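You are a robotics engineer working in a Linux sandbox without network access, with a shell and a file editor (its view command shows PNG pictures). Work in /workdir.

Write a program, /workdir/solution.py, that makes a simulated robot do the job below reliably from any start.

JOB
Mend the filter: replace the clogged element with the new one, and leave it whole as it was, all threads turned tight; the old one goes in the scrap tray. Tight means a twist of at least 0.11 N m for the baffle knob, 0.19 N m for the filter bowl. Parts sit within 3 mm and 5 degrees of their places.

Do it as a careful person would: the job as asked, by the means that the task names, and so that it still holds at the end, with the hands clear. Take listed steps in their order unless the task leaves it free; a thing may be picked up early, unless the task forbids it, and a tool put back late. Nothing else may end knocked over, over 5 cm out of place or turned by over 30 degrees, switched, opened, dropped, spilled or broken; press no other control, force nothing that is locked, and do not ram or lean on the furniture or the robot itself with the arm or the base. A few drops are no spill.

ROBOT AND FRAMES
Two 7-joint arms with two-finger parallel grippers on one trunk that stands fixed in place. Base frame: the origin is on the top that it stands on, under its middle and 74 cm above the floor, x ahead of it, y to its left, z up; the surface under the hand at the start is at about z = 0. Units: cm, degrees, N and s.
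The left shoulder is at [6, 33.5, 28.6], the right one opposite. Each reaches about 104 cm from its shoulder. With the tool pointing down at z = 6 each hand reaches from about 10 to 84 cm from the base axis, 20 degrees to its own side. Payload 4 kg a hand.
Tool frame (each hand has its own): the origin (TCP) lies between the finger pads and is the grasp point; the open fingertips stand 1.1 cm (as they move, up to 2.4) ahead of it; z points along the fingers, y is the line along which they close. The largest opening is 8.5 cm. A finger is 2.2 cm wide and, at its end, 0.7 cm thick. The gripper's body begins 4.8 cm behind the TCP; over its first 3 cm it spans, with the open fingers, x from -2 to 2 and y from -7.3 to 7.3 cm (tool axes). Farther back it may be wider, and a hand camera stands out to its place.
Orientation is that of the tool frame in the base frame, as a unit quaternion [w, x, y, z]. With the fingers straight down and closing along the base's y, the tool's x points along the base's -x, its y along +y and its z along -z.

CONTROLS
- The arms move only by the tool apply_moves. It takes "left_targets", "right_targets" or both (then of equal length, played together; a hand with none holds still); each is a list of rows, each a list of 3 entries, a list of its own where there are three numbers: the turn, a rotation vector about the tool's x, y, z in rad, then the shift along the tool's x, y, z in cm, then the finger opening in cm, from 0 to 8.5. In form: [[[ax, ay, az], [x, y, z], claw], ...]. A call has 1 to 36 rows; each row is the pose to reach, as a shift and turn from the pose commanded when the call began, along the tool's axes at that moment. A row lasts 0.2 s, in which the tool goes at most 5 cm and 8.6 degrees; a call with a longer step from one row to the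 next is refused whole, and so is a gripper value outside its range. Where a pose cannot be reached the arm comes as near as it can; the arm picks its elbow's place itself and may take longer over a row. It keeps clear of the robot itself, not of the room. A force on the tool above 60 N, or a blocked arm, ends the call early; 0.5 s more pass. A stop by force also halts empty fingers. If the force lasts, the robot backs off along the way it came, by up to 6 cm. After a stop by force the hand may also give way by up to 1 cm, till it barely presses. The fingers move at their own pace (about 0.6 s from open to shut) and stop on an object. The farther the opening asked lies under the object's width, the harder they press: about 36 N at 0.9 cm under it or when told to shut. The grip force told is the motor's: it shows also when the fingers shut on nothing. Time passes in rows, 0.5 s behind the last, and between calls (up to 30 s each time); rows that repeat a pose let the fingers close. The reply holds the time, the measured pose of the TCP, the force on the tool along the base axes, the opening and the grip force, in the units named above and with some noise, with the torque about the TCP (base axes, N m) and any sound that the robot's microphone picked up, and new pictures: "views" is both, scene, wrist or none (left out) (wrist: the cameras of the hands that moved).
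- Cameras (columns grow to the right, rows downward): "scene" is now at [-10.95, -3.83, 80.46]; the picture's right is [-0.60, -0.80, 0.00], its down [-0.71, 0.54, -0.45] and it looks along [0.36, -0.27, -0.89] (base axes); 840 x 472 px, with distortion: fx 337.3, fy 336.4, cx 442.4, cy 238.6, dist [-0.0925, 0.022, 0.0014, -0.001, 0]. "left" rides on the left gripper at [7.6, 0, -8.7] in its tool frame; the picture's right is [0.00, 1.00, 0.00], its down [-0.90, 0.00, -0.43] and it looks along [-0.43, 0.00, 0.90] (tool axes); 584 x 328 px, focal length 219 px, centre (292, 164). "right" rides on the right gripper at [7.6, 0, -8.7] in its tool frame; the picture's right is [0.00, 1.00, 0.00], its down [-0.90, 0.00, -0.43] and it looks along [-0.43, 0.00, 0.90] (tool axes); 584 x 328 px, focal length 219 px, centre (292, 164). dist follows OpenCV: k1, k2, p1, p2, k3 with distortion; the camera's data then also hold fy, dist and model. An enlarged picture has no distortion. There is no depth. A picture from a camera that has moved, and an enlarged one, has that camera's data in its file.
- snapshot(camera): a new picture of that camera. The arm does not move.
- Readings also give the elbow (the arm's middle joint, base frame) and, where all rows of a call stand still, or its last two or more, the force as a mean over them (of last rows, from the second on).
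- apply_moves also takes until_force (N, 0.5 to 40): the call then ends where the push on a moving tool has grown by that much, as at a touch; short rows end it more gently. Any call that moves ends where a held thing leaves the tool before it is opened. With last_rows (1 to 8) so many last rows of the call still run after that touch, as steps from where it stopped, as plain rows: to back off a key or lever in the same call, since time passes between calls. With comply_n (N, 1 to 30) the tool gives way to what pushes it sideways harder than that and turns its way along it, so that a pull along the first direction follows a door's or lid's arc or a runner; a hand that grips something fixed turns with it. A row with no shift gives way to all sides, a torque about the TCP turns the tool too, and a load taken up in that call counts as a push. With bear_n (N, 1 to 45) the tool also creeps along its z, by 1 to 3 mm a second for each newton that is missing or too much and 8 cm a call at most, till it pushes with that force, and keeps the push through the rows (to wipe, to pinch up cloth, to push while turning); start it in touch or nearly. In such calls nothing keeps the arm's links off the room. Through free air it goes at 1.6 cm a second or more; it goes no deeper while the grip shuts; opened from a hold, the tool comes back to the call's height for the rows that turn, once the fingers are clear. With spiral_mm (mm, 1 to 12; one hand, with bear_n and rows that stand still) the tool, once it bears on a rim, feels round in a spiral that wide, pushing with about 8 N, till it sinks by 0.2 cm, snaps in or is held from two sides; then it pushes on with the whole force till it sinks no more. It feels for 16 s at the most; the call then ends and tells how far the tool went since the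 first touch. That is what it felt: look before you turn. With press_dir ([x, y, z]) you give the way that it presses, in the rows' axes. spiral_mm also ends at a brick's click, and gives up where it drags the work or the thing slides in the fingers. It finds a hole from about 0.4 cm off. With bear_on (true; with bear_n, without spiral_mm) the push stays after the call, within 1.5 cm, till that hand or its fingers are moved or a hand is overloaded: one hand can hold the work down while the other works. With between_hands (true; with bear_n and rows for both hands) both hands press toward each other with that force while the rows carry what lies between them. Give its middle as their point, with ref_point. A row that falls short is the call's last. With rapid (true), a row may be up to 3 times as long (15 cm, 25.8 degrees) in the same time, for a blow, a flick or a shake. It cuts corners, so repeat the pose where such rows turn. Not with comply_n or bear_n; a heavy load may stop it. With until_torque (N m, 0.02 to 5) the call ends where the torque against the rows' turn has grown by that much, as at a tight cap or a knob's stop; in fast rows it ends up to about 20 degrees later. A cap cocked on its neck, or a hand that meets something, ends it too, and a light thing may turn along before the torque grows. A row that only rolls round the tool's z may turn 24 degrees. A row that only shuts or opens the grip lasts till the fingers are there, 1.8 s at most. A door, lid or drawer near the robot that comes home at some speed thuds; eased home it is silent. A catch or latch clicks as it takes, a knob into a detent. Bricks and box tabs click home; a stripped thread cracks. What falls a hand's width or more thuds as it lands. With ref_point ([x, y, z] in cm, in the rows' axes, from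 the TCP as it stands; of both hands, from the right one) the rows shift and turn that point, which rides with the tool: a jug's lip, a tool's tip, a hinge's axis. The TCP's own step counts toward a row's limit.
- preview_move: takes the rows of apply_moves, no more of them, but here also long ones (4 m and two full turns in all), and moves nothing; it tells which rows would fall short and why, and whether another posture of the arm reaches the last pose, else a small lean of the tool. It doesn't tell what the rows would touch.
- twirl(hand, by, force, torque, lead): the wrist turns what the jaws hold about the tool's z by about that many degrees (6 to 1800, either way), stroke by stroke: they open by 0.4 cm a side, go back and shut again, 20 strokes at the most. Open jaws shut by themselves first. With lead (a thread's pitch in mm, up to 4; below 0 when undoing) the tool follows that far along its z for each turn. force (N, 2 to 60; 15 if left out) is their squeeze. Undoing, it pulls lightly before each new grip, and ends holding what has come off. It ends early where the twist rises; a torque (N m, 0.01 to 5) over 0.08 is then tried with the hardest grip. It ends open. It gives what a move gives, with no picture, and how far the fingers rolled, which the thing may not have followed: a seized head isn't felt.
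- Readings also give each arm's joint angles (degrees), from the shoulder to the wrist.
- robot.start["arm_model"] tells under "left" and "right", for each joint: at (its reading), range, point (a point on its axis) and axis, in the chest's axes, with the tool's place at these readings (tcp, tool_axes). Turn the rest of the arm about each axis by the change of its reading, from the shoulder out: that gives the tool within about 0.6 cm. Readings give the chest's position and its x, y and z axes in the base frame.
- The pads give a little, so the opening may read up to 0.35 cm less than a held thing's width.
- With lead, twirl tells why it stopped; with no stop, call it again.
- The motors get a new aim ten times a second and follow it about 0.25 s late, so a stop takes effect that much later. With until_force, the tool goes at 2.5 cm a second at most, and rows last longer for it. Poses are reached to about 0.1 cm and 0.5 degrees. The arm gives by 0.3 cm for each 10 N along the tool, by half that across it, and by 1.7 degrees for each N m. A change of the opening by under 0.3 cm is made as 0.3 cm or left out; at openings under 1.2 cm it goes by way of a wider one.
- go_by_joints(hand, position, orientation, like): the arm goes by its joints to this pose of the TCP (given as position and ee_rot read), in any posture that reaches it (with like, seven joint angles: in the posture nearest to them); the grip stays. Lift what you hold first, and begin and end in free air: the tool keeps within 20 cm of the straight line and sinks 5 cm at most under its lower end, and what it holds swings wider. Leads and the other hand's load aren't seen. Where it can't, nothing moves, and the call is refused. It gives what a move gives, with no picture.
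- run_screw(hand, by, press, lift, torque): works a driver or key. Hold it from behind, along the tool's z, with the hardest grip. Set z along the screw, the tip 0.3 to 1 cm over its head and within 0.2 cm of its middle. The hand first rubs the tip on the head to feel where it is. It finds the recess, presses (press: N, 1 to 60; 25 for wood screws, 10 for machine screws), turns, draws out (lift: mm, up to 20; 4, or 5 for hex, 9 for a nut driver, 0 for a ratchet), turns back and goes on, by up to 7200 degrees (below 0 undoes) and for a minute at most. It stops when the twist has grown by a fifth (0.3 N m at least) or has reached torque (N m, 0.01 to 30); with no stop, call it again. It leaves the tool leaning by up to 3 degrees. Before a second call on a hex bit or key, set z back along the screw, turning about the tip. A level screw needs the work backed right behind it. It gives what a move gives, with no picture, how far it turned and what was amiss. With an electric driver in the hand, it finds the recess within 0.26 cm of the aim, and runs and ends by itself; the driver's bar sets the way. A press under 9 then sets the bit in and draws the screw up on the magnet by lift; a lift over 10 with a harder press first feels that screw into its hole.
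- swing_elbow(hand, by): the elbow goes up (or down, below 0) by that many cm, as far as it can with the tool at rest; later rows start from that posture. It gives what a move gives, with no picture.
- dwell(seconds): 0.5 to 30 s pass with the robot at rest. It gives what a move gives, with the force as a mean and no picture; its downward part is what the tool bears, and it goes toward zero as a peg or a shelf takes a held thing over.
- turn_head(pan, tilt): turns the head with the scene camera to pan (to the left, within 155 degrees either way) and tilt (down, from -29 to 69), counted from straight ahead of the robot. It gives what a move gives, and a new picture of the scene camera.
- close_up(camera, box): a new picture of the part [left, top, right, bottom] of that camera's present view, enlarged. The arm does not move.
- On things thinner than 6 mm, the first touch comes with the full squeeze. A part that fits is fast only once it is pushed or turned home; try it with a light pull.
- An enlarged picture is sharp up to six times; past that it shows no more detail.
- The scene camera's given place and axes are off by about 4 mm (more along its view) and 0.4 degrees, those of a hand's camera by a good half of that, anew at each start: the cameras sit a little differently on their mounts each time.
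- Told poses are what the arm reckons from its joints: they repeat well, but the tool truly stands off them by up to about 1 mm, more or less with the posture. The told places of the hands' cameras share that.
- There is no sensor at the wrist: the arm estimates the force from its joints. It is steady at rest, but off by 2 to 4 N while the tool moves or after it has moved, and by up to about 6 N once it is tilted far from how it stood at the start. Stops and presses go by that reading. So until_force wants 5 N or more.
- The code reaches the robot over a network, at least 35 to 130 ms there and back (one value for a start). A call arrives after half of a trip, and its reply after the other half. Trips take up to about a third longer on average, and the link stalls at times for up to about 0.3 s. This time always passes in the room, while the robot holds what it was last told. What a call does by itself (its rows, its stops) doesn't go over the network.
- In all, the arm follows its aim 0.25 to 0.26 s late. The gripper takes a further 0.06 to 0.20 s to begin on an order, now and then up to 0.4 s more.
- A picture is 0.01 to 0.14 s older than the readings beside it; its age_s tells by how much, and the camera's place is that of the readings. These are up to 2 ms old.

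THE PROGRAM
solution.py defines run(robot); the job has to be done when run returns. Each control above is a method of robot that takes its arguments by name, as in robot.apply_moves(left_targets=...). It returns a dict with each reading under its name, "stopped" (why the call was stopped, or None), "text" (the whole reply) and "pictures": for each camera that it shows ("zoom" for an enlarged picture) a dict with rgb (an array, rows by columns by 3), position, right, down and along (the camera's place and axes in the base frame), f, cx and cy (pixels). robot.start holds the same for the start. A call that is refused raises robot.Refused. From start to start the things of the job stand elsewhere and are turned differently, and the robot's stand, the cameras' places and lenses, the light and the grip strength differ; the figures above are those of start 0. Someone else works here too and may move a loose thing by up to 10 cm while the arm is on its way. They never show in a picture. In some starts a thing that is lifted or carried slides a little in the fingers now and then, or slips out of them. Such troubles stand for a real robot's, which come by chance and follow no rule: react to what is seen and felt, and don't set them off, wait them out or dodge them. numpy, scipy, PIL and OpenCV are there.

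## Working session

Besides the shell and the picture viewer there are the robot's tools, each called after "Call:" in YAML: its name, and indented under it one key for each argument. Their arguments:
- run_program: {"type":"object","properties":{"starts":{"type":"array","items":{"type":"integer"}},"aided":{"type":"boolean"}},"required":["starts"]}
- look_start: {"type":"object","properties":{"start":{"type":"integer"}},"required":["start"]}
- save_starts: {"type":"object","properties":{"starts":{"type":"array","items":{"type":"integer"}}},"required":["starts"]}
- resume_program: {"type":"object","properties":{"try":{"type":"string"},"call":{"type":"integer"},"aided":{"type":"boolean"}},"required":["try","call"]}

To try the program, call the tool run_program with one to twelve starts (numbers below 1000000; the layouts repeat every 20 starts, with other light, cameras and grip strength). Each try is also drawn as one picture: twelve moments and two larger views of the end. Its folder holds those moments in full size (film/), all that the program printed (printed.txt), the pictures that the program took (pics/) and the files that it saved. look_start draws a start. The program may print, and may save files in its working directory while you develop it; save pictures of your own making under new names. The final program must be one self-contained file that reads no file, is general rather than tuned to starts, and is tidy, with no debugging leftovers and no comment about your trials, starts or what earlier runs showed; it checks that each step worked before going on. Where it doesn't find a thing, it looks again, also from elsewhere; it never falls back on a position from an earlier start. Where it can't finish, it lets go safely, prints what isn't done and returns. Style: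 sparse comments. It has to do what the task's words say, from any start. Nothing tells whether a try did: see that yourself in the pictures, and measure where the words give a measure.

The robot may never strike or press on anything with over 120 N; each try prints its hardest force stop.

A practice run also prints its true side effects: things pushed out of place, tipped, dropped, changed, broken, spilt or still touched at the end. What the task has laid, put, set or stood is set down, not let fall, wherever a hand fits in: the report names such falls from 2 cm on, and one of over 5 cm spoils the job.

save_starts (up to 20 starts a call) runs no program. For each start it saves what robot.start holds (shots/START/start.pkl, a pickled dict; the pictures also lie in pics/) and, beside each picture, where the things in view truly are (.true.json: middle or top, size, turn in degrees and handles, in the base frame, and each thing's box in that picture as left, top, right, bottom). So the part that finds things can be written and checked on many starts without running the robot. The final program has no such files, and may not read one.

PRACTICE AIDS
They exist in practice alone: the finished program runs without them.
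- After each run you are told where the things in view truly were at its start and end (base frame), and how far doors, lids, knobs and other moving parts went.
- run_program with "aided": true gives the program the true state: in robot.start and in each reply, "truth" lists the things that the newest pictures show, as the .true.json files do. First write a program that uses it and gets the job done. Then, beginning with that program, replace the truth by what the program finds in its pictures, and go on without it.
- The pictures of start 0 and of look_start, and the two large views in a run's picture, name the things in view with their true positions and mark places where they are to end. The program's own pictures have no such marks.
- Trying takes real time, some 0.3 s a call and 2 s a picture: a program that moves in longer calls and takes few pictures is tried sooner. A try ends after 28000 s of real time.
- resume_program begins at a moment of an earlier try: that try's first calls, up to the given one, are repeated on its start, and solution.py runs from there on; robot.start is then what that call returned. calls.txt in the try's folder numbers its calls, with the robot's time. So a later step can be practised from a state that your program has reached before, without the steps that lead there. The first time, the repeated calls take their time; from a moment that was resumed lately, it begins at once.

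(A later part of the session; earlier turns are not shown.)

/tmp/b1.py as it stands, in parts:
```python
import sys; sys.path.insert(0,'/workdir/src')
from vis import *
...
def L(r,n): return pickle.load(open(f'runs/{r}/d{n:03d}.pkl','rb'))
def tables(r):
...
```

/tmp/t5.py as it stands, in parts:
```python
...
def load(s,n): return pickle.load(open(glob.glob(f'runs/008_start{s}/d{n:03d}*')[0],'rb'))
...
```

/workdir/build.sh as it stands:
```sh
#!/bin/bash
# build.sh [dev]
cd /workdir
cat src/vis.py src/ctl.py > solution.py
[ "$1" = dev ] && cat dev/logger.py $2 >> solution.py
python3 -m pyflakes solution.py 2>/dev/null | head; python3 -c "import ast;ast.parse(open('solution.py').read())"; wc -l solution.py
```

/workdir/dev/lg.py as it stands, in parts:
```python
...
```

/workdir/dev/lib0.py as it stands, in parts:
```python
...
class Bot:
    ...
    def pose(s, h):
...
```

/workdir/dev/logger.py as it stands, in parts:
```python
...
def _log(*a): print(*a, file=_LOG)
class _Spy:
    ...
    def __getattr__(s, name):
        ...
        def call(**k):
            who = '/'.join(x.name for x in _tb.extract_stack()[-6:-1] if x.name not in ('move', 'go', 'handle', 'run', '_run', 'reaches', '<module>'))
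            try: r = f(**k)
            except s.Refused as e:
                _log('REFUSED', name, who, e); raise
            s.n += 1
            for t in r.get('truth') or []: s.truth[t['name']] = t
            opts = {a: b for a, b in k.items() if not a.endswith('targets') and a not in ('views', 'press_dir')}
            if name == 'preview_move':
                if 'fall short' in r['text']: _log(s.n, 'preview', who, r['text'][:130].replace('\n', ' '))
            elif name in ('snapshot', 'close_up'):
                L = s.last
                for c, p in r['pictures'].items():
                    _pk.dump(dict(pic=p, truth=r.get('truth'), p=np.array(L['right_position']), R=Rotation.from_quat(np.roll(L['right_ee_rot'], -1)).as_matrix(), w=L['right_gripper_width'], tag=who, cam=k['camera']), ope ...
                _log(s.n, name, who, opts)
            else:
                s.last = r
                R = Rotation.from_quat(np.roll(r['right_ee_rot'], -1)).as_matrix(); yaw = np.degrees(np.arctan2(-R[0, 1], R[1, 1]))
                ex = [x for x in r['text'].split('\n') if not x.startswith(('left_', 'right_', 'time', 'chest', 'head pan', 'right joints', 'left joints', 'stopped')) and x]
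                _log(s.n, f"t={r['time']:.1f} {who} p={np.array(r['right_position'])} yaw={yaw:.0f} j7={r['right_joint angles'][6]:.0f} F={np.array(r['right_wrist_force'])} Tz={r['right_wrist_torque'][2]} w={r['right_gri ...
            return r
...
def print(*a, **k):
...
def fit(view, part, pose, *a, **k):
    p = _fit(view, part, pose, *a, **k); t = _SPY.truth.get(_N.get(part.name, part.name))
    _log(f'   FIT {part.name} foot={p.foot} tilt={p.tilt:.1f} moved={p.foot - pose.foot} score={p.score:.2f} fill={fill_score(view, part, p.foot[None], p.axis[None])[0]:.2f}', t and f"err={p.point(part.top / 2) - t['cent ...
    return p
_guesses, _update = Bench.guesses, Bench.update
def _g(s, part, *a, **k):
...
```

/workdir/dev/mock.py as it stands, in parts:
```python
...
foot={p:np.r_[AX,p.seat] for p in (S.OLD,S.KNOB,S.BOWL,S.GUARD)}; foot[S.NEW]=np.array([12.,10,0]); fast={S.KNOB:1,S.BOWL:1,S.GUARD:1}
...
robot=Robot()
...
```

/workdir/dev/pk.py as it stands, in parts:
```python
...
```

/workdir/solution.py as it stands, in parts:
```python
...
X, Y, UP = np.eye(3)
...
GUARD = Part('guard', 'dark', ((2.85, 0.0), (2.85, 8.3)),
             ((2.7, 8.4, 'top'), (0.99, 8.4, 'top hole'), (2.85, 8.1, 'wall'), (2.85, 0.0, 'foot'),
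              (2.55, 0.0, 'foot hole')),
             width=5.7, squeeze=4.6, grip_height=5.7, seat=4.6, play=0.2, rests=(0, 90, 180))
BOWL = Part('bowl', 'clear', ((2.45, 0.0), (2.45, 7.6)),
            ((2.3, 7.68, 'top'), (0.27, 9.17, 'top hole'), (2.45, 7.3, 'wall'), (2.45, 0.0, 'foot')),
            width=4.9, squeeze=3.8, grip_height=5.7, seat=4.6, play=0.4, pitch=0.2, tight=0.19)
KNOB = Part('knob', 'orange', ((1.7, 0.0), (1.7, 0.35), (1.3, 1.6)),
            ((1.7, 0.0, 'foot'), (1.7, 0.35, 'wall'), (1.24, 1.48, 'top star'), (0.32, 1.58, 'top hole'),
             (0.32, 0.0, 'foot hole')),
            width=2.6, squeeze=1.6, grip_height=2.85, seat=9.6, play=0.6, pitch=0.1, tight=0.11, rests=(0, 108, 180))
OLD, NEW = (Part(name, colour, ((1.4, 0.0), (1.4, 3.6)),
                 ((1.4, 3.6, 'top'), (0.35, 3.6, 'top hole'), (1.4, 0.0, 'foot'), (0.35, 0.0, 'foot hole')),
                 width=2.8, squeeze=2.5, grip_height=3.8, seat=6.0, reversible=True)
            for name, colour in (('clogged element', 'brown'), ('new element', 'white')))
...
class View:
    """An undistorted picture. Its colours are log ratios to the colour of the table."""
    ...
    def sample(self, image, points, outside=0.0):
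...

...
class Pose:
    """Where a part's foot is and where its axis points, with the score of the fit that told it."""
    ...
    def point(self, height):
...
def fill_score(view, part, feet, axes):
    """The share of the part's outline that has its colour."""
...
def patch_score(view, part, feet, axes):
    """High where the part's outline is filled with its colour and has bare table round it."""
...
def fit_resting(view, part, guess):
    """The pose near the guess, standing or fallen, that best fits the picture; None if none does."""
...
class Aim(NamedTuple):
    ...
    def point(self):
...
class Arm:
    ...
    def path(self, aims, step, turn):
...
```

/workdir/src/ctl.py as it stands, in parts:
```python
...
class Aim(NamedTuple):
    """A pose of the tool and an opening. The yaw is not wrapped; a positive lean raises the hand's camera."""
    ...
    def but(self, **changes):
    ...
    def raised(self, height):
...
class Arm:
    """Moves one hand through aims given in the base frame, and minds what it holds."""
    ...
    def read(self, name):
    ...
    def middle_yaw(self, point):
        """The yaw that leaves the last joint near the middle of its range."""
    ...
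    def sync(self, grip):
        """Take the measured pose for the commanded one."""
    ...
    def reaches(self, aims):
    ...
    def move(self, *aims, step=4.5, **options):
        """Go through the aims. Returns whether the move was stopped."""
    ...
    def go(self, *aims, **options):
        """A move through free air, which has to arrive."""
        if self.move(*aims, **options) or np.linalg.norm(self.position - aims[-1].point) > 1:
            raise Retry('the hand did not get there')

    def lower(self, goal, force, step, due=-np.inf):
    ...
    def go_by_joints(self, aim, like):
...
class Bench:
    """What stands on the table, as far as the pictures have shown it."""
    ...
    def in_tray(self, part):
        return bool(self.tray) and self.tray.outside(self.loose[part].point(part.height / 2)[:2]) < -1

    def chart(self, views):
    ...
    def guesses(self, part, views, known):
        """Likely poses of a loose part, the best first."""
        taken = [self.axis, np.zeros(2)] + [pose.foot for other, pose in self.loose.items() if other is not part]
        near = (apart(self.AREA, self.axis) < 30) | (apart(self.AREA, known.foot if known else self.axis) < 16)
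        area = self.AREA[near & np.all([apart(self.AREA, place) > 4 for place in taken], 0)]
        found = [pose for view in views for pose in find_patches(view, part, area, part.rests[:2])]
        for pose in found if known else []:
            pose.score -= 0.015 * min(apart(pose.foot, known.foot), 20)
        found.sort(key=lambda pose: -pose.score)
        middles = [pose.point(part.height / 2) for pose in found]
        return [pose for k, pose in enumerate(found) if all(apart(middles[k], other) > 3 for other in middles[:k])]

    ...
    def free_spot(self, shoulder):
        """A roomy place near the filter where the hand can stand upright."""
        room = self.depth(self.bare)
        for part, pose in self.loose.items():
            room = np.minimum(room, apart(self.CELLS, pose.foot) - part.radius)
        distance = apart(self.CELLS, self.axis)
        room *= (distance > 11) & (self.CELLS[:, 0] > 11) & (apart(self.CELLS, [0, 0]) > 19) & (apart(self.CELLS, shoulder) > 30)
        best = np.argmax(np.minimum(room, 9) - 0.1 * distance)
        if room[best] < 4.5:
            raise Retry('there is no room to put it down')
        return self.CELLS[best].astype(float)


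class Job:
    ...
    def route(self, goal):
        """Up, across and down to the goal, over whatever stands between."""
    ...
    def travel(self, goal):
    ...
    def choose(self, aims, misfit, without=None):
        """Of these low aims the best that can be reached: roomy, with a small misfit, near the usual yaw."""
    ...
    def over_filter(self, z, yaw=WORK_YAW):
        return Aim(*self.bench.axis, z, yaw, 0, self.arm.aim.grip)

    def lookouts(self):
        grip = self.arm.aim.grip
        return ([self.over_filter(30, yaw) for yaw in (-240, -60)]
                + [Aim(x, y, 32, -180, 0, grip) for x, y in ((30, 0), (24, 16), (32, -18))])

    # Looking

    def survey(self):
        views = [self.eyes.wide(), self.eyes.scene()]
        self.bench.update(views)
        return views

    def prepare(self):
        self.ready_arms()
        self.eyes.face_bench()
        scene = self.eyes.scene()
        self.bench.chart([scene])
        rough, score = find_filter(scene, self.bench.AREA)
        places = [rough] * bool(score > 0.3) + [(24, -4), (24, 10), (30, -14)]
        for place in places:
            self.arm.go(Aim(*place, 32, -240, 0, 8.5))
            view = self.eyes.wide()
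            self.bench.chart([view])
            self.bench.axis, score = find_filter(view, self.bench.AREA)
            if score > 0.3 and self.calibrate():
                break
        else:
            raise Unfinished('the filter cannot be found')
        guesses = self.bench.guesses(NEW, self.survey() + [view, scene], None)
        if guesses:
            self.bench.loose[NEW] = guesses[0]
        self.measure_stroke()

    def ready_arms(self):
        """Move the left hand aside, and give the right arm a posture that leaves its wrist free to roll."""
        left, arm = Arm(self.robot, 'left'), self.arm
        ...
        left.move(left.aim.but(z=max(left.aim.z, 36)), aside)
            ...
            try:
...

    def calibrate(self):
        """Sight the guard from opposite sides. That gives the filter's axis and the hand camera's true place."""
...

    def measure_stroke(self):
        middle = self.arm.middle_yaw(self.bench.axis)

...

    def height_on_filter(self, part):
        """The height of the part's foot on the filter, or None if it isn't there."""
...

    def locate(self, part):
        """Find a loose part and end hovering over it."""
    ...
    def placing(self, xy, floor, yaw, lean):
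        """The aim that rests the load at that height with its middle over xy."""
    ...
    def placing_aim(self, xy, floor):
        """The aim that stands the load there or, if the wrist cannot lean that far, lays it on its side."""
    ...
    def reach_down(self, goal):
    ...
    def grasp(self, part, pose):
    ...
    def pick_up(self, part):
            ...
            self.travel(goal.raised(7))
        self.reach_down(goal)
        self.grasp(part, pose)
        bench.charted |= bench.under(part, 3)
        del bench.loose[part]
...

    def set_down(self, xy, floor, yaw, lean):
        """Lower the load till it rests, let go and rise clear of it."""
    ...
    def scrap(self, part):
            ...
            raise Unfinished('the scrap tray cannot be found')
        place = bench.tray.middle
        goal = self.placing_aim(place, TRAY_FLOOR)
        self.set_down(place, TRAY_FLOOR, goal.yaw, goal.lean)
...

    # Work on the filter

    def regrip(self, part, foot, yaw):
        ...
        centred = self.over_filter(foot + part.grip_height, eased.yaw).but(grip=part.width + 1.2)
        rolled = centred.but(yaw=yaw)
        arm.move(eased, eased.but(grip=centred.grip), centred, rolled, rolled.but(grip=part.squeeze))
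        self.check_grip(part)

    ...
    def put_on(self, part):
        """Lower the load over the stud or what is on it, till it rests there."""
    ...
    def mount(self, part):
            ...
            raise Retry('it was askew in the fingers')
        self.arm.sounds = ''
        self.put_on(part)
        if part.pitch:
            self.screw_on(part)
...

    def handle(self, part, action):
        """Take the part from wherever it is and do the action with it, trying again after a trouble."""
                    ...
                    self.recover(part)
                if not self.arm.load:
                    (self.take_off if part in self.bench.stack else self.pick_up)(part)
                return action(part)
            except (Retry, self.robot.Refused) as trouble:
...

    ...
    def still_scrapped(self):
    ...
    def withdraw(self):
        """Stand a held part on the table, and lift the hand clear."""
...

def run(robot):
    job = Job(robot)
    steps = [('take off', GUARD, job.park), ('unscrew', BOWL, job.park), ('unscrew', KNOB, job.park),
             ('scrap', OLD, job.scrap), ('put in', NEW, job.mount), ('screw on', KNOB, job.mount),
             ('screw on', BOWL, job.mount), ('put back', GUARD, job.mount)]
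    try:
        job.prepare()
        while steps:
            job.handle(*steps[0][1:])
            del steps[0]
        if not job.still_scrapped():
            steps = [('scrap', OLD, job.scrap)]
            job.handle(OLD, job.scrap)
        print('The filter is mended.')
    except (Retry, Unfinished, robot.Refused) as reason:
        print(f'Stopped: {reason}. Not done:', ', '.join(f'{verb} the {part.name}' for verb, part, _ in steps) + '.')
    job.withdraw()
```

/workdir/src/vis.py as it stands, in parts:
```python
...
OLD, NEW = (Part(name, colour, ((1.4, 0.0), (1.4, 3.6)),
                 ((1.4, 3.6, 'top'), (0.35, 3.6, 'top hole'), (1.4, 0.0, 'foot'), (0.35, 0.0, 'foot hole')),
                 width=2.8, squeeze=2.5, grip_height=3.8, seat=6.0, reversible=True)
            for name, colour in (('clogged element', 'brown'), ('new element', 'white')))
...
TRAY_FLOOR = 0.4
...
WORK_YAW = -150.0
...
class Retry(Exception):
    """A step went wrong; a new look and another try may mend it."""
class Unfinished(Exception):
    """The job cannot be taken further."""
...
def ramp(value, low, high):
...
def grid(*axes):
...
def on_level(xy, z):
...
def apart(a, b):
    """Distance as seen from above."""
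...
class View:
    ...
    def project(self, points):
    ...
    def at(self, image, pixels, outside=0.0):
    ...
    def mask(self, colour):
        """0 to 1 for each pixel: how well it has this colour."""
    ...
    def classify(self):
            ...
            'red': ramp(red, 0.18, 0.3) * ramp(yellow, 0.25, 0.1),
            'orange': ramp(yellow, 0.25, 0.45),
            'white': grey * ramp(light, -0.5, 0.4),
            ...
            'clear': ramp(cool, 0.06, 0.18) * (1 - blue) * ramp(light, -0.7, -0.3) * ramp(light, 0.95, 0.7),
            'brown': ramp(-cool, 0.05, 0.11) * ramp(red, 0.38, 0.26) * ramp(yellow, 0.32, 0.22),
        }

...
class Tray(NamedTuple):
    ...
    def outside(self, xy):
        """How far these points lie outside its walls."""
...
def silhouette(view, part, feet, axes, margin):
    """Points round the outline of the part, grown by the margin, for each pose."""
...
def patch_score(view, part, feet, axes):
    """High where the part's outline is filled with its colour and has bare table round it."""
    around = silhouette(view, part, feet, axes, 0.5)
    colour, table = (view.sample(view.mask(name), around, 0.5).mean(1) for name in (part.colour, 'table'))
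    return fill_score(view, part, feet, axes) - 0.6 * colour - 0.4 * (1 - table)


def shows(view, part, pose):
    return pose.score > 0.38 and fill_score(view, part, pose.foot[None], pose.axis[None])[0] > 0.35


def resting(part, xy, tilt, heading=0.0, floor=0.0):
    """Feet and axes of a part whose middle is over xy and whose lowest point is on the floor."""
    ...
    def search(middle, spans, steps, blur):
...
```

View /tmp/a.png

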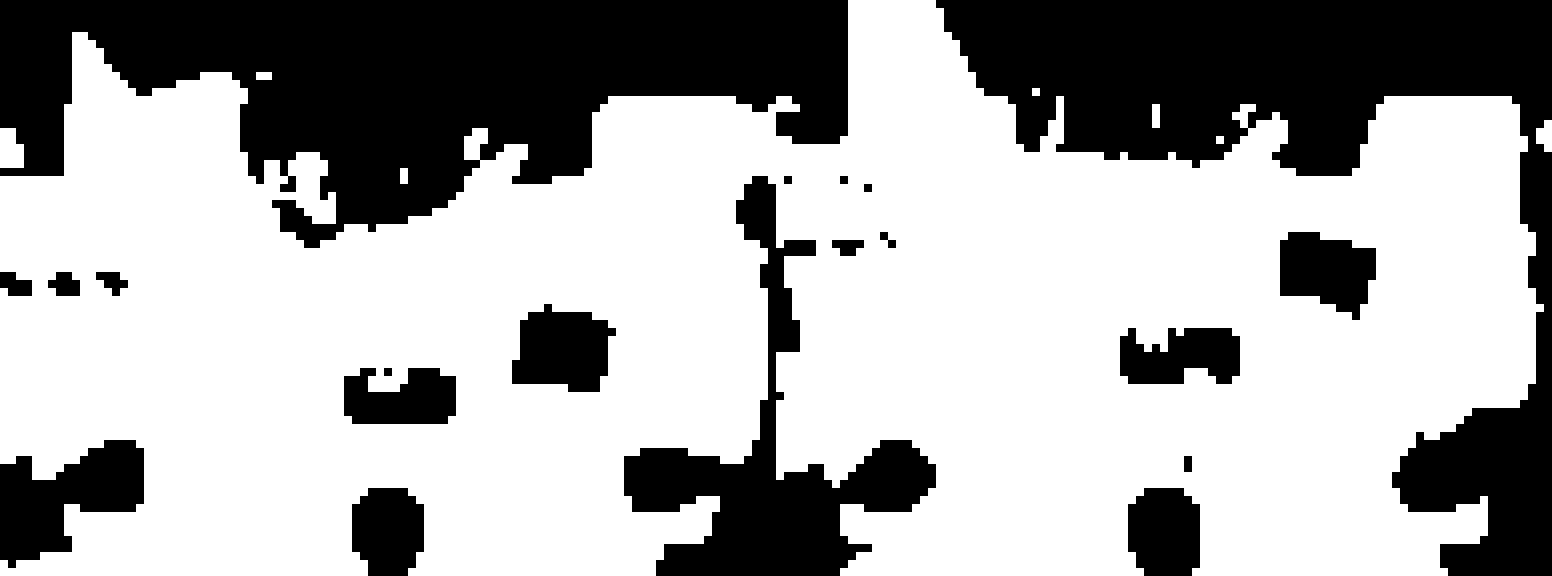

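```bash
cd /workdir && cat > /tmp/b4.py <<'EOF'
import sys; sys.path.insert(0,'/workdir'); sys.path.insert(0,'/tmp')
from b1 import L,tables,pickle,glob,Image
from solution import *
np.set_printoptions(precision=2,suppress=True,linewidth=200)
T=tables('013_start210')
for n,xy in ((191,(34.4,32.8)),(242,(34,38.8)),(143,(38.8,-2))):
    v=View(L('013_start210',n)['pic'],0,T['right'])
    for part in (KNOB,NEW,BOWL,GUARD):
        p=fit_resting(v,part,Pose(np.r_[xy,0],UP))
        print(n,part.name,p and (p.point(1.8),p.tilt,p.heading,p.score,fill_score(v,part,p.foot[None],p.axis[None]),patch_score(v,part,p.foot[None],p.axis[None])))
print(v.sample(v.colours,np.array([[38.8+.7*np.cos(a),-1.87+.7*np.sin(a),1.55] for a in range(6)])))
EOF
python3 /tmp/b4.py; python3 dev/pk.py /tmp/a.png 3 640 runs/013_start210/d143.pkl runs/013_start210/d139.pkl runs/013_start210/d140.pkl; grep -h FIT runs/012_*/log.txt runs/013_*/log.txt | awk '{for(i=1;i<=NF;i++){if($i~/^score=/)s=substr($i,7);if($i~/^fill=/)f=substr($i,6)}; if(s>0.52 && f<0.7) print $2,s,f}' | sort | uniq -c | head -40
```

```text
191 knob (array([34.15, 32.38,  1.8 ]), np.float64(0.0), np.float64(0.0), np.float64(0.5489771864448674), array([0.72], dtype=float32), array([0.72], dtype=float32))
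191 new element None
191 bowl None
191 guard None
242 knob (array([33.98, 38.39,  1.8 ]), np.float64(0.0), np.float64(0.0), np.float64(0.5413726217273385), array([0.35], dtype=float32), array([0.35], dtype=float32))
242 new element None
242 bowl None
242 guard None
143 knob (array([38.77, -1.71,  1.8 ]), np.float64(0.0), np.float64(0.0), np.float64(0.8056003122817434), array([0.45], dtype=float32), array([0.45], dtype=float32))
143 new element None
143 bowl None
143 guard None
[[-0.05  0.28  0.56]
 [-0.07  0.29  0.57]
 [-0.04  0.27  0.56]
 [-0.06  0.26  0.58]
 [-0.08  0.21  0.61]
 [-0.09  0.22  0.61]]
      1 bowl 0.64 0.67
      1 bowl 0.66 0.50
      2 bowl 0.67 0.62
      1 clogged 0.60 0.32
      1 clogged 0.61 0.38
      1 clogged 0.63 0.39
      1 clogged 0.63 0.63
      1 clogged 0.64 0.44
      1 clogged 0.66 0.23
      1 clogged 0.68 0.51
      1 clogged 0.68 0.67
      1 clogged 0.69 0.41
      1 clogged 0.69 0.52
      1 clogged 0.70 0.35
      1 clogged 0.72 0.64
      1 clogged 0.74 0.62
      1 clogged 0.75 0.64
      1 guard 0.62 0.52
      1 knob 0.56 0.62
      1 knob 0.72 0.69
      1 knob 0.80 0.44
      1 knob 0.81 0.44
      1 new 0.63 0.43
      1 new 0.63 0.66
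      1 new 0.64 0.56
      1 new 0.65 0.61
      1 new 0.75 0.60
      1 new 0.75 0.65
```

View /tmp/a.png

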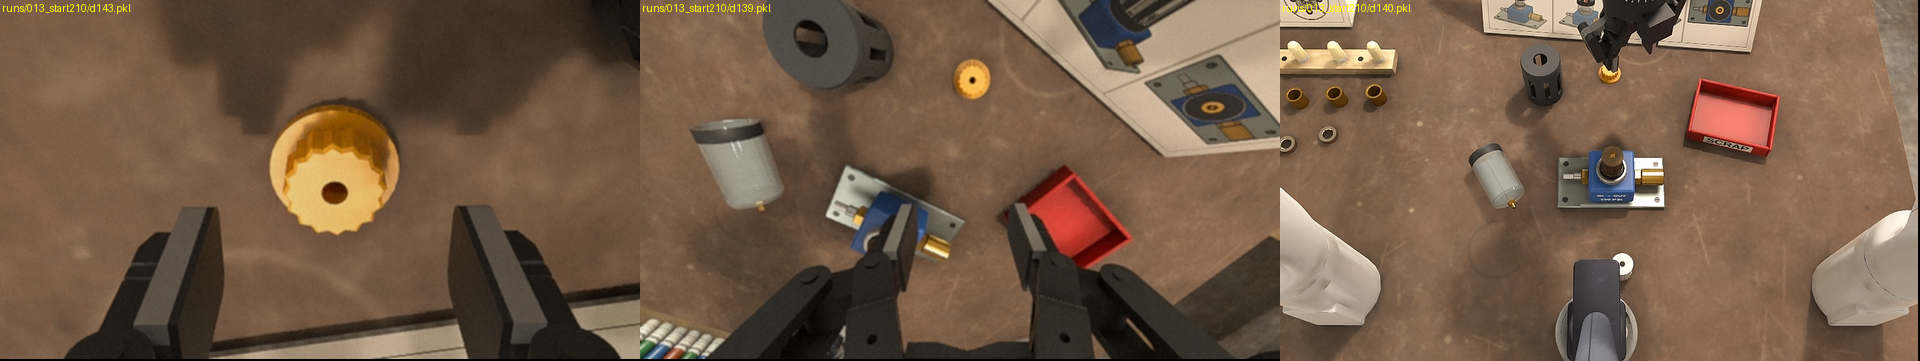

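```bash
cd /workdir && python3 dev/lg.py 013_start215 186 330 'FIT|GUESS|PRINT|DROP|==|grasp|previews|let_go|STOP|spiral' | cut -c1-150 | grep -v "score=0.[0-4]" | head -70; cat > /tmp/b5.py <<'EOF'
import sys; sys.path.insert(0,'/tmp')
from b1 import *
for r in sorted(x[5:] for x in glob.glob('runs/01[23]_start*')):
    T=tables(r); A={'right':[],'scene':[]}
    for f in sorted(glob.glob(f'runs/{r}/d*.pkl')):
        d=pickle.load(open(f,'rb')); tr={t['name']:t for t in d['truth'] or []}
        if not('wide' in d['tag'] or d['cam']=='scene') or 'scrap tray' not in tr: continue
        if 'clogged element' in tr and tr['clogged element']['centre'][2]<3: continue
        v=View(d['pic'],0,T[d['cam']]); c=cv2.GaussianBlur(v.colours,(0,0),0.8); t=Tray(np.array(tr['scrap tray']['centre'][:2]),tr['scrap tray']['yaw']+90,1)
        P=t.middle+grid(*[np.arange(-3,3,.25)]*2); s=v.sample(c,on_level(P,2.8),np.nan)
        if (s[:,0]>0.15).mean()>0.97: A[d['cam']].append(np.r_[np.percentile(s[:,0],[3,50]),s[np.argsort(s[:,0])[:20],2].mean()])
    print(r,*[(k,np.array(a)[np.argmin(np.array(a)[:,0])]) for k,a in A.items() if a])
EOF
python3 /tmp/b5.py
```

```text
 GUESS new element [([29.6, -1.6], 0, 0.98), ([39.2, -2.0], 0, 0.43), ([27.6, 22.8], 0, 0.39), ([18.7, -4.2], 90, 0.38)] [29.7, -1.6, 1.8]
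 FIT new element foot=[29.82 -1.72 0.] tilt=0.0 moved=[0.22 -0.12 0.] score=0.75 fill=0.83 err=[0.12 -0.12 0.] ttilt=0 tyaw=-130.0
 FIT new element foot=[29.82 -1.72 0.] tilt=0.0 moved=[0.22 0.18 0.] score=0.75 fill=0.83 err=[0.12 -0.12 0.] ttilt=0 tyaw=-130.0
193 t=323.2 _h/pick_up/grasp p=[29.88 -1.81 3.79] yaw=-150 F=[0.2 0.1 1.4] Tz=-0.04 w=2.71 g=18.8
 FIT new element foot=[29.97 -1.86 2.99] tilt=0.2 moved=[0.05 -0.09 -0.07] score=0.64 fill=0.56 err=[0.06 -0.06 -0.01] ttilt=0 tyaw=-132.0
DROP new element [32. 7.]
PRINT The new element: it slipped out of the fingers.
200 t=330.5 _h/recover/let_go p=[31.8 5.59 10.72] yaw=-102 F=[0.6 -0.5 -0.4] Tz=-0.03 w=4.03 g=0.1
 GUESS new element [([32.4, 7.6], 0, 0.95), ([28.1, 20.4], 90, 0.44), ([19.7, 7.0], 90, 0.41), ([19.1, -4.2], 90, 0.37)] [32.4, 7.7, 1.8]
 GUESS new element [([32.4, 7.6], 0, 0.95), ([28.1, 20.4], 90, 0.44), ([19.7, 7.0], 90, 0.41), ([19.1, -4.2], 90, 0.37)] [32.4, 7.7, 1.8]
 FIT new element foot=[32.55 7.65 0.] tilt=0.0 moved=[0.15 0.05 0.] score=0.74 fill=0.74 err=[0.15 -0.05 0.] ttilt=0 tyaw=-98.0
 FIT new element foot=[32.55 7.65 0.] tilt=0.0 moved=[0.15 0.35 0.] score=0.74 fill=0.74 err=[0.15 -0.05 0.] ttilt=0 tyaw=-98.0
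211 t=341.4 _h/pick_up/grasp p=[32.65 7.55 3.84] yaw=-135 F=[0.9 0. 0.3] Tz=-0.02 w=2.76 g=18.6
 FIT new element foot=[32.76 7.52 2.93] tilt=0.3 moved=[0.04 -0.01 -0.03] score=0.65 fill=0.61 err=[0.07 0.01 -0.07] ttilt=0 tyaw=-97.0
 FIT new element foot=[21.26 2.79 13.15] tilt=0.4 moved=[0.1 -0.05 -0.03] score=0.64 fill=0.98 err=[0.05 -0.11 -0.05] ttilt=0 tyaw=-112.0
218 t=353.5 action/mount/put_on/lower p=[21.02 2.96 9.84] yaw=-150 F=[0.8 0.4 0.7] Tz=0.11 w=2.76 g=18.4 {'until_force': 5} STOP 28 : force
219 t=354.7 action/mount/let_go p=[21.02 2.96 9.84] yaw=-150 F=[0.7 0.3 0.1] Tz=0.11 w=4.01 g=0.1
 FIT new element foot=[21.08 2.87 5.9] tilt=0.0 moved=[0.02 -0.04 -0.8] score=0.68 fill=0.93 err=[0.08 -0.03 -0.1] ttilt=0 tyaw=-112.0
== knob mount stroke [-262.47 57.53] axis [21.06 2.91] shift [0.15 -0. -0.09]
 GUESS knob [([12.4, 16.0], 0, 0.99), ([22.3, -2.3], 108, 0.23)] [12.0, 15.9, 0.8]
 FIT knob foot=[12.09 15.83 0.] tilt=0.0 moved=[-0.31 -0.17 0.] score=0.81 fill=1.00 err=[0.09 -0.07 -0.01] ttilt=0 tyaw=74.0
 FIT knob foot=[12.09 15.83 0.] tilt=0.0 moved=[0.29 0.13 0.] score=0.81 fill=1.00 err=[0.09 -0.07 -0.01] ttilt=0 tyaw=74.0
 FIT knob foot=[12.63 16.1 1.6] tilt=180.0 moved=[0.23 0.1 0.] score=0.57 fill=1.00 err=[0.63 0.2 0.01] ttilt=0 tyaw=74.0
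231 t=364.6 _h/pick_up/grasp p=[12.15 15.79 2.9] yaw=-150 F=[0.3 0.5 -0.7] Tz=0.05 w=2.52 g=41.3
 FIT knob foot=[12.13 15.74 2.91] tilt=0.6 moved=[0.06 -0.05 -0.09] score=0.76 fill=0.91 err=[0.12 -0.06 -0.1] ttilt=0 tyaw=75.0
 FIT knob foot=[21.13 2.75 13.2] tilt=0.1 moved=[0.07 -0.05 0.02] score=0.73 fill=0.91 err=[0.03 -0.05 -0.11] ttilt=0 tyaw=75.0
238 t=372.8 action/mount/put_on/lower p=[21.12 3. 13.34] yaw=-150 F=[-0.3 -0.6 0.3] Tz=-0.07 w=2.52 g=40.6 {'until_force': 5} STOP 7 : force
240 t=377.6 action/mount/screw_on/let_go p=[21.08 2.91 13.18] yaw=98 F=[0.7 1.9 0.4] Tz=0.02 w=3.79 g=0.1
244 t=392.1 mount/screw_on/feel_twist/let_go p=[21.01 2.92 13.01] yaw=98 F=[-0.3 0.8 -0.1] Tz=0.04 w=3.77 g=0.1
248 t=406.0 mount/screw_on/feel_twist/let_go p=[21.04 2.86 12.97] yaw=98 F=[-1.5 1.1 0.9] Tz=0.05 w=3.77 g=0.0
252 t=419.7 mount/screw_on/feel_twist/let_go p=[21.05 2.84 12.97] yaw=97 F=[1.1 -0.4 -0.2] Tz=-0.03 w=3.79 g=0.1
256 t=434.0 mount/screw_on/feel_twist/let_go p=[21.03 2.84 12.77] yaw=97 F=[1. -0.6 0.6] Tz=0.03 w=3.77 g=0.0
260 t=447.9 mount/screw_on/feel_twist/let_go p=[21.02 2.9 12.76] yaw=97 F=[-0.1 -0.9 0.] Tz=0.09 w=3.77 g=0.1
264 t=461.8 mount/screw_on/feel_twist/let_go p=[21.04 2.86 12.61] yaw=97 F=[0.6 0.5 0.] Tz=0.05 w=3.79 g=0.1
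266 t=472.5 action/mount/screw_on p=[21.2 2.92 12.56] yaw=162 F=[1.6 0.5 -0.6] Tz=-0.27 w=2.57 g=40.8 {'until_torque': 0.3} STOP 13 : the torque grew 
268 t=475.1 mount/screw_on/feel_twist/let_go p=[20.95 2.91 12.53] yaw=142 F=[-1.1 1.4 0.] Tz=0.08 w=3.84 g=0.2
271 t=483.6 mount/screw_on/feel_twist/let_go p=[20.95 2.96 12.44] yaw=37 F=[-0.3 0.8 0.5] Tz=0.08 w=3.77 g=0.1
 FIT knob foot=[21.05 2.94 9.42] tilt=0.0 moved=[-0.02 0.03 -0.88] score=0.80 fill=1.00 err=[0.05 -0.06 -0.19] ttilt=0 tyaw=-58.0
== bowl mount stroke [-262.47 57.53] axis [21.06 2.91] shift [0.15 -0. -0.09]
 GUESS bowl [([29.6, 22.8], 0, 0.72), ([20.2, 9.2], 90, 0.26), ([6.1, -4.5], 90, 0.26), ([26.0, -12.0], 0, 0.2)] [29.4, 22.6, 2.4]
 FIT bowl foot=[33.49 24.76 2.45] tilt=90.0 moved=[0.38 -0.78 0.] score=0.61 fill=0.97 err=[0.11 -0.13 0.05] ttilt=90 tyaw=-60.0
285 t=503.7 _h/pick_up/grasp p=[29.29 22.59 3.21] yaw=-150 F=[-0.2 -0.6 -0.5] Tz=-0.03 w=4.8 g=41.2
 FIT bowl foot=[32.3 -4.8 4.41] tilt=9.6 moved=[0.32 -0.9 0.93] score=0.57 fill=0.93 err=[0.17 -0.18 0.83] ttilt=1 tyaw=46.0
294 t=515.8 action/park/set_down/lower p=[31.7 -2.8 4.72] yaw=-75 F=[0.2 1.6 -0.8] Tz=0.17 w=4.8 g=41.3 {'until_force': 5} STOP 17 : force
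296 t=518.1 action/park/set_down/lower p=[31.7 -2.93 4.72] yaw=-75 F=[0.3 0. 0.1] Tz=0.13 w=4.8 g=41.0 {'until_force': 5} STOP 5 : force
297 t=519.3 action/park/set_down/let_go p=[31.7 -2.93 4.71] yaw=-75 F=[0. 0.8 -0.4] Tz=0.08 w=6.07 g=0.1
 FIT bowl foot=[31.97 -3.74 0.] tilt=0.0 moved=[-0.03 0.26 0.] score=0.60 fill=0.90 err=[0.07 -0.04 -0.01] ttilt=0 tyaw=46.0
 FIT bowl foot=[31.97 -3.74 0.] tilt=0.0 moved=[-0.03 -0.04 0.] score=0.60 fill=0.90 err=[0.07 -0.04 -0.01] ttilt=0 tyaw=46.0
PRINT The bowl: it was askew in the fingers.
302 t=526.9 _h/recover/let_go p=[32.02 -3.99 13.52] yaw=-180 F=[-0.1 -0.4 0.9] Tz=0.06 w=6.07 g=0.1
 GUESS bowl [([32.0, -3.6], 0, 0.83), ([20.0, 8.4], 0, 0.37), ([2.5, -3.7], 90, 0.31), ([27.6, 6.3], 90, 0.28)] [31.9, -3.7, 4.6]
 FIT bowl foot=[32.04 -3.75 0.] tilt=0.0 moved=[0.04 -0.15 0.] score=0.59 fill=0.84 err=[0.14 -0.05 -0.01] ttilt=0 tyaw=46.0
 FIT bowl foot=[32.04 -3.75 0.] tilt=0.0 moved=[-0.26 0.15 0.] score=0.59 fill=0.84 err=[0.14 -0.05 -0.01] ttilt=0 tyaw=46.0
313 t=537.4 _h/pick_up/grasp p=[32.05 -3.78 5.74] yaw=-180 F=[0.1 -0.4 1.] Tz=0.1 w=4.85 g=45.5
 FIT bowl foot=[32. -3.9 3.02] tilt=0.6 moved=[-0.07 -0.1 0.06] score=0.57 fill=0.94 err=[0.14 -0.07 0.01] ttilt=0 tyaw=46.0
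 FIT bowl foot=[21.09 2.78 13.71] tilt=0.3 moved=[0.02 -0.11 0.09] score=0.56 fill=0.93 err=[0.11 -0.02 0.1] ttilt=1 tyaw=76.0
320 t=551.5 action/mount/put_on/lower p=[21.12 3.06 10.77] yaw=-150 F=[3.4 2.9 -0.6] Tz=0.0 w=4.85 g=45.1 {'until_force': 5} STOP 36 : force
322 t=558.5 action/mount/screw_on/let_go p=[21.03 2.9 10.7] yaw=98 F=[-0.3 -0.1 -0.6] Tz=-0.02 w=6.12 g=0.1
326 t=572.9 mount/screw_on/feel_twist/let_go p=[20.94 2.74 10.67] yaw=98 F=[0.9 1.2 0.6] Tz=-0.03 w=6.12 g=0.0
328 t=584.2 action/mount/screw_on p=[21.01 3.01 10.58] yaw=132 F=[-2.8 4.8 0.3] Tz=-0.27 w=4.85 g=44.1 {'until_torque': 0.3} STOP 14 : the torque grew
330 t=586.8 mount/screw_on/feel_twist/let_go p=[21.19 2.69 10.59] yaw=111 F=[-0.1 -0.9 0.6] Tz=0.04 w=6.07 g=0.1Traceback (most recent call last):
  File "/tmp/b5.py", line 9, in <module>
    v=View(d['pic'],0,T[d['cam']]); c=cv2.GaussianBlur(v.colours,(0,0),0.8); t=Tray(np.array(tr['scrap tray']['centre'][:2]),tr['scrap tray']['yaw']+90,1)
                                                                                             ~~~~~~~~~~~~~~~~^^^^^^^^^^
KeyError: 'centre'
```

```bash
cd /workdir && cat > dev/tz.py <<'EOF'
import sys,re
for f in sys.argv[1:]:
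    out=f[5:18]; last=0
    for l in open(f):
        if l.startswith('==') and 'mount' in l and ('knob' in l or 'bowl' in l): out+=' | '+l.split()[1]+':'
        m=re.search(r'Tz=(\S+) w=(\S+) g=(\S+)',l)
        if m:
            t=float(m[1])
            if 'feel_twist/let_go' in l: out+=f' {round((last-t)*100)}'
            if 'until_torque' in l and 'stopped' in l: out+=' !'
            last=t
        if 'height_on_filter/close' in l: nxt=1
        elif locals().get('nxt') and 'FIT' in l: out+=' z='+re.search(r'foot=\[(.*?)\]',l)[1].split()[2]; nxt=0
    print(out)
EOF
python3 dev/tz.py runs/013_start215/log.txt; sed -i "s/tr\['scrap tray'\]\['centre'\]/(tr['scrap tray'].get('centre') or tr['scrap tray']['top'])/" /tmp/b5.py; python3 /tmp/b5.py
```

```text
013_start215/ z=5.9 | knob: 4 2 4 6 1 -1 ! 21 50 z=9.42 | bowl: 0 ! 55 105 z=4.52 z=4.58
012_start200 ('right', array([ 0.83,  1.03, -0.3 ])) ('scene', array([ 0.54,  0.68, -0.02]))
012_start201 ('right', array([ 0.44,  1.  , -0.52])) ('scene', array([ 0.24,  0.4 , -0.88]))
012_start203 ('right', array([  nan,   nan, -0.14])) ('scene', array([ 0.5 ,  0.61, -0.03]))
012_start206 ('right', array([ 0.58,  0.69, -0.34])) ('scene', array([0.47, 0.6 , 0.03]))
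012_start207 ('right', array([0.42, 0.54, 0.23])) ('scene', array([ 0.38,  0.54, -0.54]))
012_start217 ('right', array([ 0.76,  0.97, -0.04])) ('scene', array([ 0.57,  0.7 , -0.02]))
013_start210 ('right', array([0.41, 0.49, 0.3 ])) ('scene', array([0.33, 0.37, 0.36]))
013_start214 ('right', array([ 0.53,  0.69, -0.04])) ('scene', array([0.62, 0.69, 0.02]))
013_start215 ('right', array([0.71, 0.92, 0.12])) ('scene', array([0.44, 0.53, 0.2 ]))
013_start218 ('right', array([  nan,   nan, -0.06])) ('scene', array([0.55, 0.64, 0.1 ]))
```

```bash
cd /workdir && python3 - <<'EOF'
def sub(s, a, b):
    assert s.count(a) == 1, (s.count(a), a)
    return s.replace(a, b)
v = open('src/vis.py').read()
v = sub(v, "ramp(red, 0.38, 0.26) * ramp(yellow, 0.32, 0.22)", "ramp(red + 0.15 * light, 0.34, 0.24) * ramp(yellow, 0.32, 0.22)")
v = sub(v, "'orange': ramp(yellow, 0.25, 0.45),", "'orange': ramp(yellow + 0.3 * np.clip(light, 0, 0.6), 0.25, 0.45),")
v = sub(v, '''and has bare table round it."""
    around = silhouette(view, part, feet, axes, 0.5)
    colour, table = (view.sample(view.mask(name), around, 0.5).mean(1) for name in (part.colour, 'table'))
    return fill_score(view, part, feet, axes) - 0.6 * colour - 0.4 * (1 - table)
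''', '''and has bare table or tray round it."""
    around = view.project(silhouette(view, part, feet, axes, 0.5))
    colour, table, tray = (view.at(view.mask(name), around, 0.5) for name in (part.colour, 'table', 'red'))
    return fill_score(view, part, feet, axes) - (0.6 * colour + 0.4 * (1 - np.maximum(table, tray))).mean(1)
''')
open('src/vis.py', 'w').write(v)

c = open('src/ctl.py').read()
c = sub(c, '''        """A move through free air, which has to arrive."""
        if self.move(*aims, **options) or np.linalg.norm(self.position - aims[-1].point) > 1:
            raise Retry('the hand did not get there')
''', '''        """A move through free air, which has to arrive. A small miss is made good."""
        goal = aims[-1]
        stopped = self.move(*aims, **options)
        if not stopped and 0.25 < np.linalg.norm(self.position - goal.point) < 2:
            self.sync(goal.grip)
            stopped = self.move(goal, **options)
        if stopped or np.linalg.norm(self.position - goal.point) > 1:
            raise Retry('the hand did not get there')
''')
c = sub(c, '''        return bool(self.tray) and self.tray.outside(self.loose[part].point(part.height / 2)[:2]) < -1
''', '''        pose = self.loose.get(part)
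        return bool(self.tray and pose and self.tray.outside(pose.point(part.height / 2)[:2]) < -1)
''')
c = sub(c, '''        near = (apart(self.AREA, self.axis) < 30) | (apart(self.AREA, known.foot if known else self.axis) < 16)
        area = self.AREA[near & np.all([apart(self.AREA, place) > 4 for place in taken], 0)]
''', '''        area = self.AREA[apart(self.AREA, self.axis) < 33]
        area = area[cdist(area, [place[:2] for place in taken]).min(1) > 3.5]
''')
c = sub(c, "np.minimum(room, 9) - 0.1 * distance", "np.minimum(room, 8) - 0.15 * distance")
c = sub(c, '''        self.ready_arms()
''', '''        left = Arm(self.robot, 'left')
        aside = Aim(36, 42, 41, left.middle_yaw((36, 42)) - min(left.read('joint angles')[6], 140), 0, 8.5)
        left.move(left.aim.but(z=max(left.aim.z, 36)), aside)
        self.take_posture()
''')
c = sub(c, '''            self.bench.loose[NEW] = guesses[0]
        self.measure_stroke()
''', '''            self.bench.loose[NEW] = guesses[0]
''')
c = sub(c, c[c.index("    def ready_arms(self"):c.index("    def calibrate(self")], '')
c = sub(c, c[c.index("    def measure_stroke(self"):c.index("    def height_on_filter(self")], '')
c = sub(c, '''    # Looking
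''', '''    def take_posture(self):
        """Give the arm the posture that leaves its wrist free to roll."""
        arm = self.arm
        arm.move(arm.aim.but(z=max(arm.aim.z, 30)), arm.aim.but(x=np.clip(arm.aim.x, 25, 38), z=42))
        for place in ((36, -14, 40), (40, -20, 42), (32, -8, 44)):
            try:
                return arm.go_by_joints(Aim(*place, WORK_YAW, 0, arm.aim.grip), like=[10, 10, -30, 90, 8, 80, -20])
            except self.robot.Refused:
                continue
        raise Unfinished('the right arm cannot take its working posture')

    def measure_stroke(self):
        middle = self.arm.middle_yaw(self.bench.axis)
        approach = self.route(self.over_filter(18))

        def limit(way):
            for span in range(160, 20, -20):
                roll = [self.over_filter(z, middle + way * (span + 10)) for z in (18, 10)]
                if self.arm.reaches(approach + roll):
                    return middle + way * span
            return middle + way * 20
        return limit(-1), limit(1)

    def free_wrist(self):
        """Find how far the wrist can roll over the filter. A leaned move may have cramped the posture."""
        self.stroke = self.measure_stroke()
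        if np.ptp(self.stroke) < 250:
            self.take_posture()
            self.stroke = self.measure_stroke()

    # Looking
''')
c = sub(c, '''                    return pose
        raise Unfinished(f'the {part.name} cannot be found')
''', '''                    return pose
        self.bench.loose.pop(part, None)
        raise Unfinished(f'the {part.name} cannot be found')
''')
c = sub(c, '''        self.reach_down(goal)
        self.grasp(part, pose)
''', '''        self.reach_down(goal.raised(TRAY_FLOOR * bench.in_tray(part)))
        self.grasp(part, pose)
''')
c = sub(c, '''        rolled = centred.but(yaw=yaw)
        arm.move(eased, eased.but(grip=centred.grip), centred, rolled, rolled.but(grip=part.squeeze))
''', '''        arm.move(eased, eased.but(grip=centred.grip))
        arm.go(centred, centred.but(yaw=yaw))
        arm.move(arm.aim.but(grip=part.squeeze))
''')
c = sub(c, '''        self.arm.sounds = ''
        self.put_on(part)
''', '''        self.free_wrist()
        self.arm.sounds = ''
        self.put_on(part)
''')
c = sub(c, '''                if not self.arm.load:
                    (self''', '''                if not self.arm.load:
                    self.free_wrist()
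                    (self''')
c = sub(c, c[c.index("def run(robot):"):], '''def run(robot):
    job = Job(robot)
    steps = [('take off', GUARD, job.park), ('unscrew', BOWL, job.park), ('unscrew', KNOB, job.park),
             ('take out', OLD, job.scrap), ('put in', NEW, job.mount), ('screw on', KNOB, job.mount),
             ('screw on', BOWL, job.mount), ('put back', GUARD, job.mount), ('scrap', OLD, job.scrap)]
    try:
        job.prepare()
        while steps:
            verb, part, action = steps[0]
            try:
                if verb != 'scrap' or not job.still_scrapped():
                    job.handle(part, action)
            except Unfinished:
                # Losing the old element is no reason to leave the filter in pieces.
                if verb != 'take out' or part in job.bench.stack or job.arm.load:
                    raise
            del steps[0]
        print('The filter is mended.')
    except (Retry, Unfinished, robot.Refused) as reason:
        print(f'Stopped: {reason}. Not done:', ', '.join(f'{verb} the {part.name}' for verb, part, _ in steps) + '.')
    job.withdraw()
''')
open('src/ctl.py', 'w').write(c)
l = open('dev/logger.py').read()
l = l.replace("j7={r['right_joint angles'][6]:.0f}", "j7={','.join(str(round(a)) for a in r['right_joint angles'])}")
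l = l.replace("""    _log(f'   FIT {part""", """    if _sys._getframe(1).f_code.co_name != 'fit_resting' or p.score > 0.45: _log(f'   FIT {part""")
l = l.replace("_guesses, _update =", """_fr = fit_resting
def fit_resting(view, part, guess):
    p = _fr(view, part, guess); _log('   CHOSE', p and (p.foot.round(2), round(float(p.tilt)), round(float(p.heading)), round(float(p.score), 2))); return p
_guesses, _update =""")
open('dev/logger.py', 'w').write(l)
EOF
./build.sh; python3 /tmp/b3.py; python3 /tmp/b4.py; python3 dev/mock.py 3 0.004 | tail -3; cat > /tmp/b6.py <<'EOF'
import sys; sys.path.insert(0,'/workdir'); sys.path.insert(0,'/tmp')
from b1 import L,tables,pickle,glob,Image
from solution import *
np.set_printoptions(precision=2,suppress=True,linewidth=200)
for r,n in (('012_start200',128),('012_start201',124),('012_start203',140),('012_start206',124),('012_start207',128),('012_start217',128),('013_start215',181)):
    T=tables(r); d=L(r,n); tr={t['name']:t for t in d['truth']}; b=Bench(); b.axis=np.array(tr['swirl ring']['centre'][:2]) if 'swirl ring' in tr else np.array([21.,0])
    vs=[View(L(r,k)['pic'],0,T[L(r,k)['cam']]) for k in (n,n+1)]
    g=b.guesses(OLD,vs,None); p=g and fit_resting(vs[0],OLD,g[0])
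    print(r,tr['clogged element']['centre'],[(p.point(1.8).round(1).tolist(),int(p.tilt),round(float(p.score),2)) for p in g[:3]],p and (p.foot,p.tilt,p.score))
EOF
python3 /tmp/b6.py
```

```text
1224 solution.py
[([13.6, 13.6, 1.8], np.float64(0.0), np.float64(0.84))]
170 (array([13.6 , 13.66,  1.4 ]), np.float64(90.0), np.float64(25.749999999999996), np.float64(0.5270937137262375), array([0.83], dtype=float32), array([0.81], dtype=float32))
173 None
210 None
[]
191 None
242 None
191 knob (array([34.15, 32.38,  1.8 ]), np.float64(0.0), np.float64(0.0), np.float64(0.5489771864448674), array([0.72], dtype=float32), array([0.72], dtype=float32))
191 new element None
191 bowl None
191 guard None
242 knob (array([33.98, 38.39,  1.8 ]), np.float64(0.0), np.float64(0.0), np.float64(0.5413726217273385), array([0.35], dtype=float32), array([0.35], dtype=float32))
242 new element None
242 bowl None
242 guard None
143 knob (array([38.77, -1.71,  1.8 ]), np.float64(0.0), np.float64(0.0), np.float64(0.8056003122817434), array([0.91], dtype=float32), array([0.91], dtype=float32))
143 new element None
143 bowl None
143 guard None
[[-0.05  0.28  0.56]
 [-0.07  0.29  0.57]
 [-0.04  0.27  0.56]
 [-0.06  0.26  0.58]
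 [-0.08  0.21  0.61]
 [-0.09  0.22  0.61]]
The clogged element: it slipped out of the fingers.
The filter is mended.
540.7868710731182 309 {'clogg': ([31.0, -19.0, 0.4], None), 'knob': ([21.0, -2.0, 9.6], 1), 'bowl': ([21.0, -2.0, 4.6], 1), 'guard': ([21.0, -2.0, 4.6], 1), 'new e': ([21.0, -2.0, 6.0], None)}
012_start200 [12.9, -3.4, 2.2] [([12.4, -3.2, 1.8], 0, 0.98)] (array([12.68, -3.06,  0.  ]), np.float64(0.0), np.float64(0.8571234642093634))
012_start201 [22.1, -15.2, 2.2] [([21.6, -15.6, 1.8], 0, 0.86), ([18.4, -9.2, 1.4], 90, 0.4), ([28.8, -18.8, 1.8], 0, 0.36)] (array([ 21.75, -15.28,   0.  ]), np.float64(0.0), np.float64(0.8594534015046383))
012_start203 [38.8, -18.5, 2.2] [([38.4, -18.8, 1.8], 0, 0.9)] (array([ 38.62, -18.58,   0.  ]), np.float64(0.0), np.float64(0.8527658692221435))
012_start206 [41.3, -12.5, 2.2] [([40.4, -12.8, 1.8], 0, 0.92)] (array([ 40.8 , -12.52,   0.  ]), np.float64(0.0), np.float64(0.8458123428066006))
012_start207 [38.6, -16.8, 2.2] [([38.0, -17.2, 1.8], 0, 0.8), ([20.4, -11.2, 1.8], 0, 0.35)] (array([ 38.51, -16.71,   0.  ]), np.float64(0.0), np.float64(0.8578886524793646))
012_start217 [15.8, -7.6, 2.2] [([15.6, -7.6, 1.8], 0, 0.93), ([9.6, -14.0, 1.8], 0, 0.42), ([16.4, -15.6, 1.8], 0, 0.37)] (array([15.97, -7.62,  0.  ]), np.float64(0.0), np.float64(0.840327678338431))
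013_start215 [19.5, -13.5, 2.2] [([18.8, -14.0, 1.8], 0, 0.93)] (array([ 19.24, -13.76,   0.  ]), np.float64(0.0), np.float64(0.8366951249874294))
```

```bash
cd /workdir && python3 - <<'EOF'
def sub(s, a, b):
    assert s.count(a) == 1, (s.count(a), a)
    return s.replace(a, b)
c = open('src/ctl.py').read()
c = sub(c, c[c.index("        place = bench.tray.middle\n"):c.index("    # Work on the filter")], '''        goal = self.placing_aim(bench.tray.middle, TRAY_FLOOR)
        self.set_down(bench.tray.middle, TRAY_FLOOR, goal.yaw, goal.lean)
        self.locate(part)
        if not bench.in_tray(part):
            raise Retry('it is not in the tray')

''')
open('src/ctl.py', 'w').write(c)
EOF
cat > dev/drop.py <<'EOF'
_dropped = set()
_rng = np.random.default_rng(int(_time.time() * 1000) % 100000)
def _dropper(orig):
    def action(s, part):
        if part in _dropped:
            return orig(s, part)
        _dropped.add(part)
        s.survey()
        spot = s.bench.free_spot(s.arm.shoulder)
        want = _rng.uniform(85, 105) if part is KNOB else _rng.uniform(40, 60)
        aims = [s.placing(spot, 8 if part is KNOB else 4, yaw, lean) for yaw in range(-330, 91, 30) for lean in (want, want - 15)]
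        goal = s.choose(aims, lambda aim: abs(aim.lean - want))
        s.travel(goal)
        _log('DROP', part.name, spot, goal.lean)
        s.arm.move(goal.but(grip=part.width + 2.2), goal.but(grip=part.width + 2.2))
    action.__name__ = orig.__name__
    return action
Job.park, Job.scrap, Job.mount = _dropper(Job.park), _dropper(Job.scrap), _dropper(Job.mount)
_locate, _flip = Job.locate, [_rng.random() < 0.5]
def _loc(s, part):
    p = _locate(s, part)
    if part is GUARD and p.tilt > 45 and _flip[0]:
        _flip[0] = False; _log('DROP flipped'); return Pose(p.point(part.height), -p.axis)
    return p
Job.locate = _loc
EOF
./build.sh dev dev/drop.py; python3 dev/mock.py 1 | tail -3
```

```text
1312 solution.py
The filter is mended.
time 590.9253326115818
590.9253326115818 362 {'clogg': ([31.0, -19.0, 0.4], None), 'knob': ([21.0, -2.0, 9.6], 1), 'bowl': ([21.0, -2.0, 4.6], 1), 'guard': ([21.0, -2.0, 4.6], 1), 'new e': ([21.0, -2.0, 6.0], None)}
```

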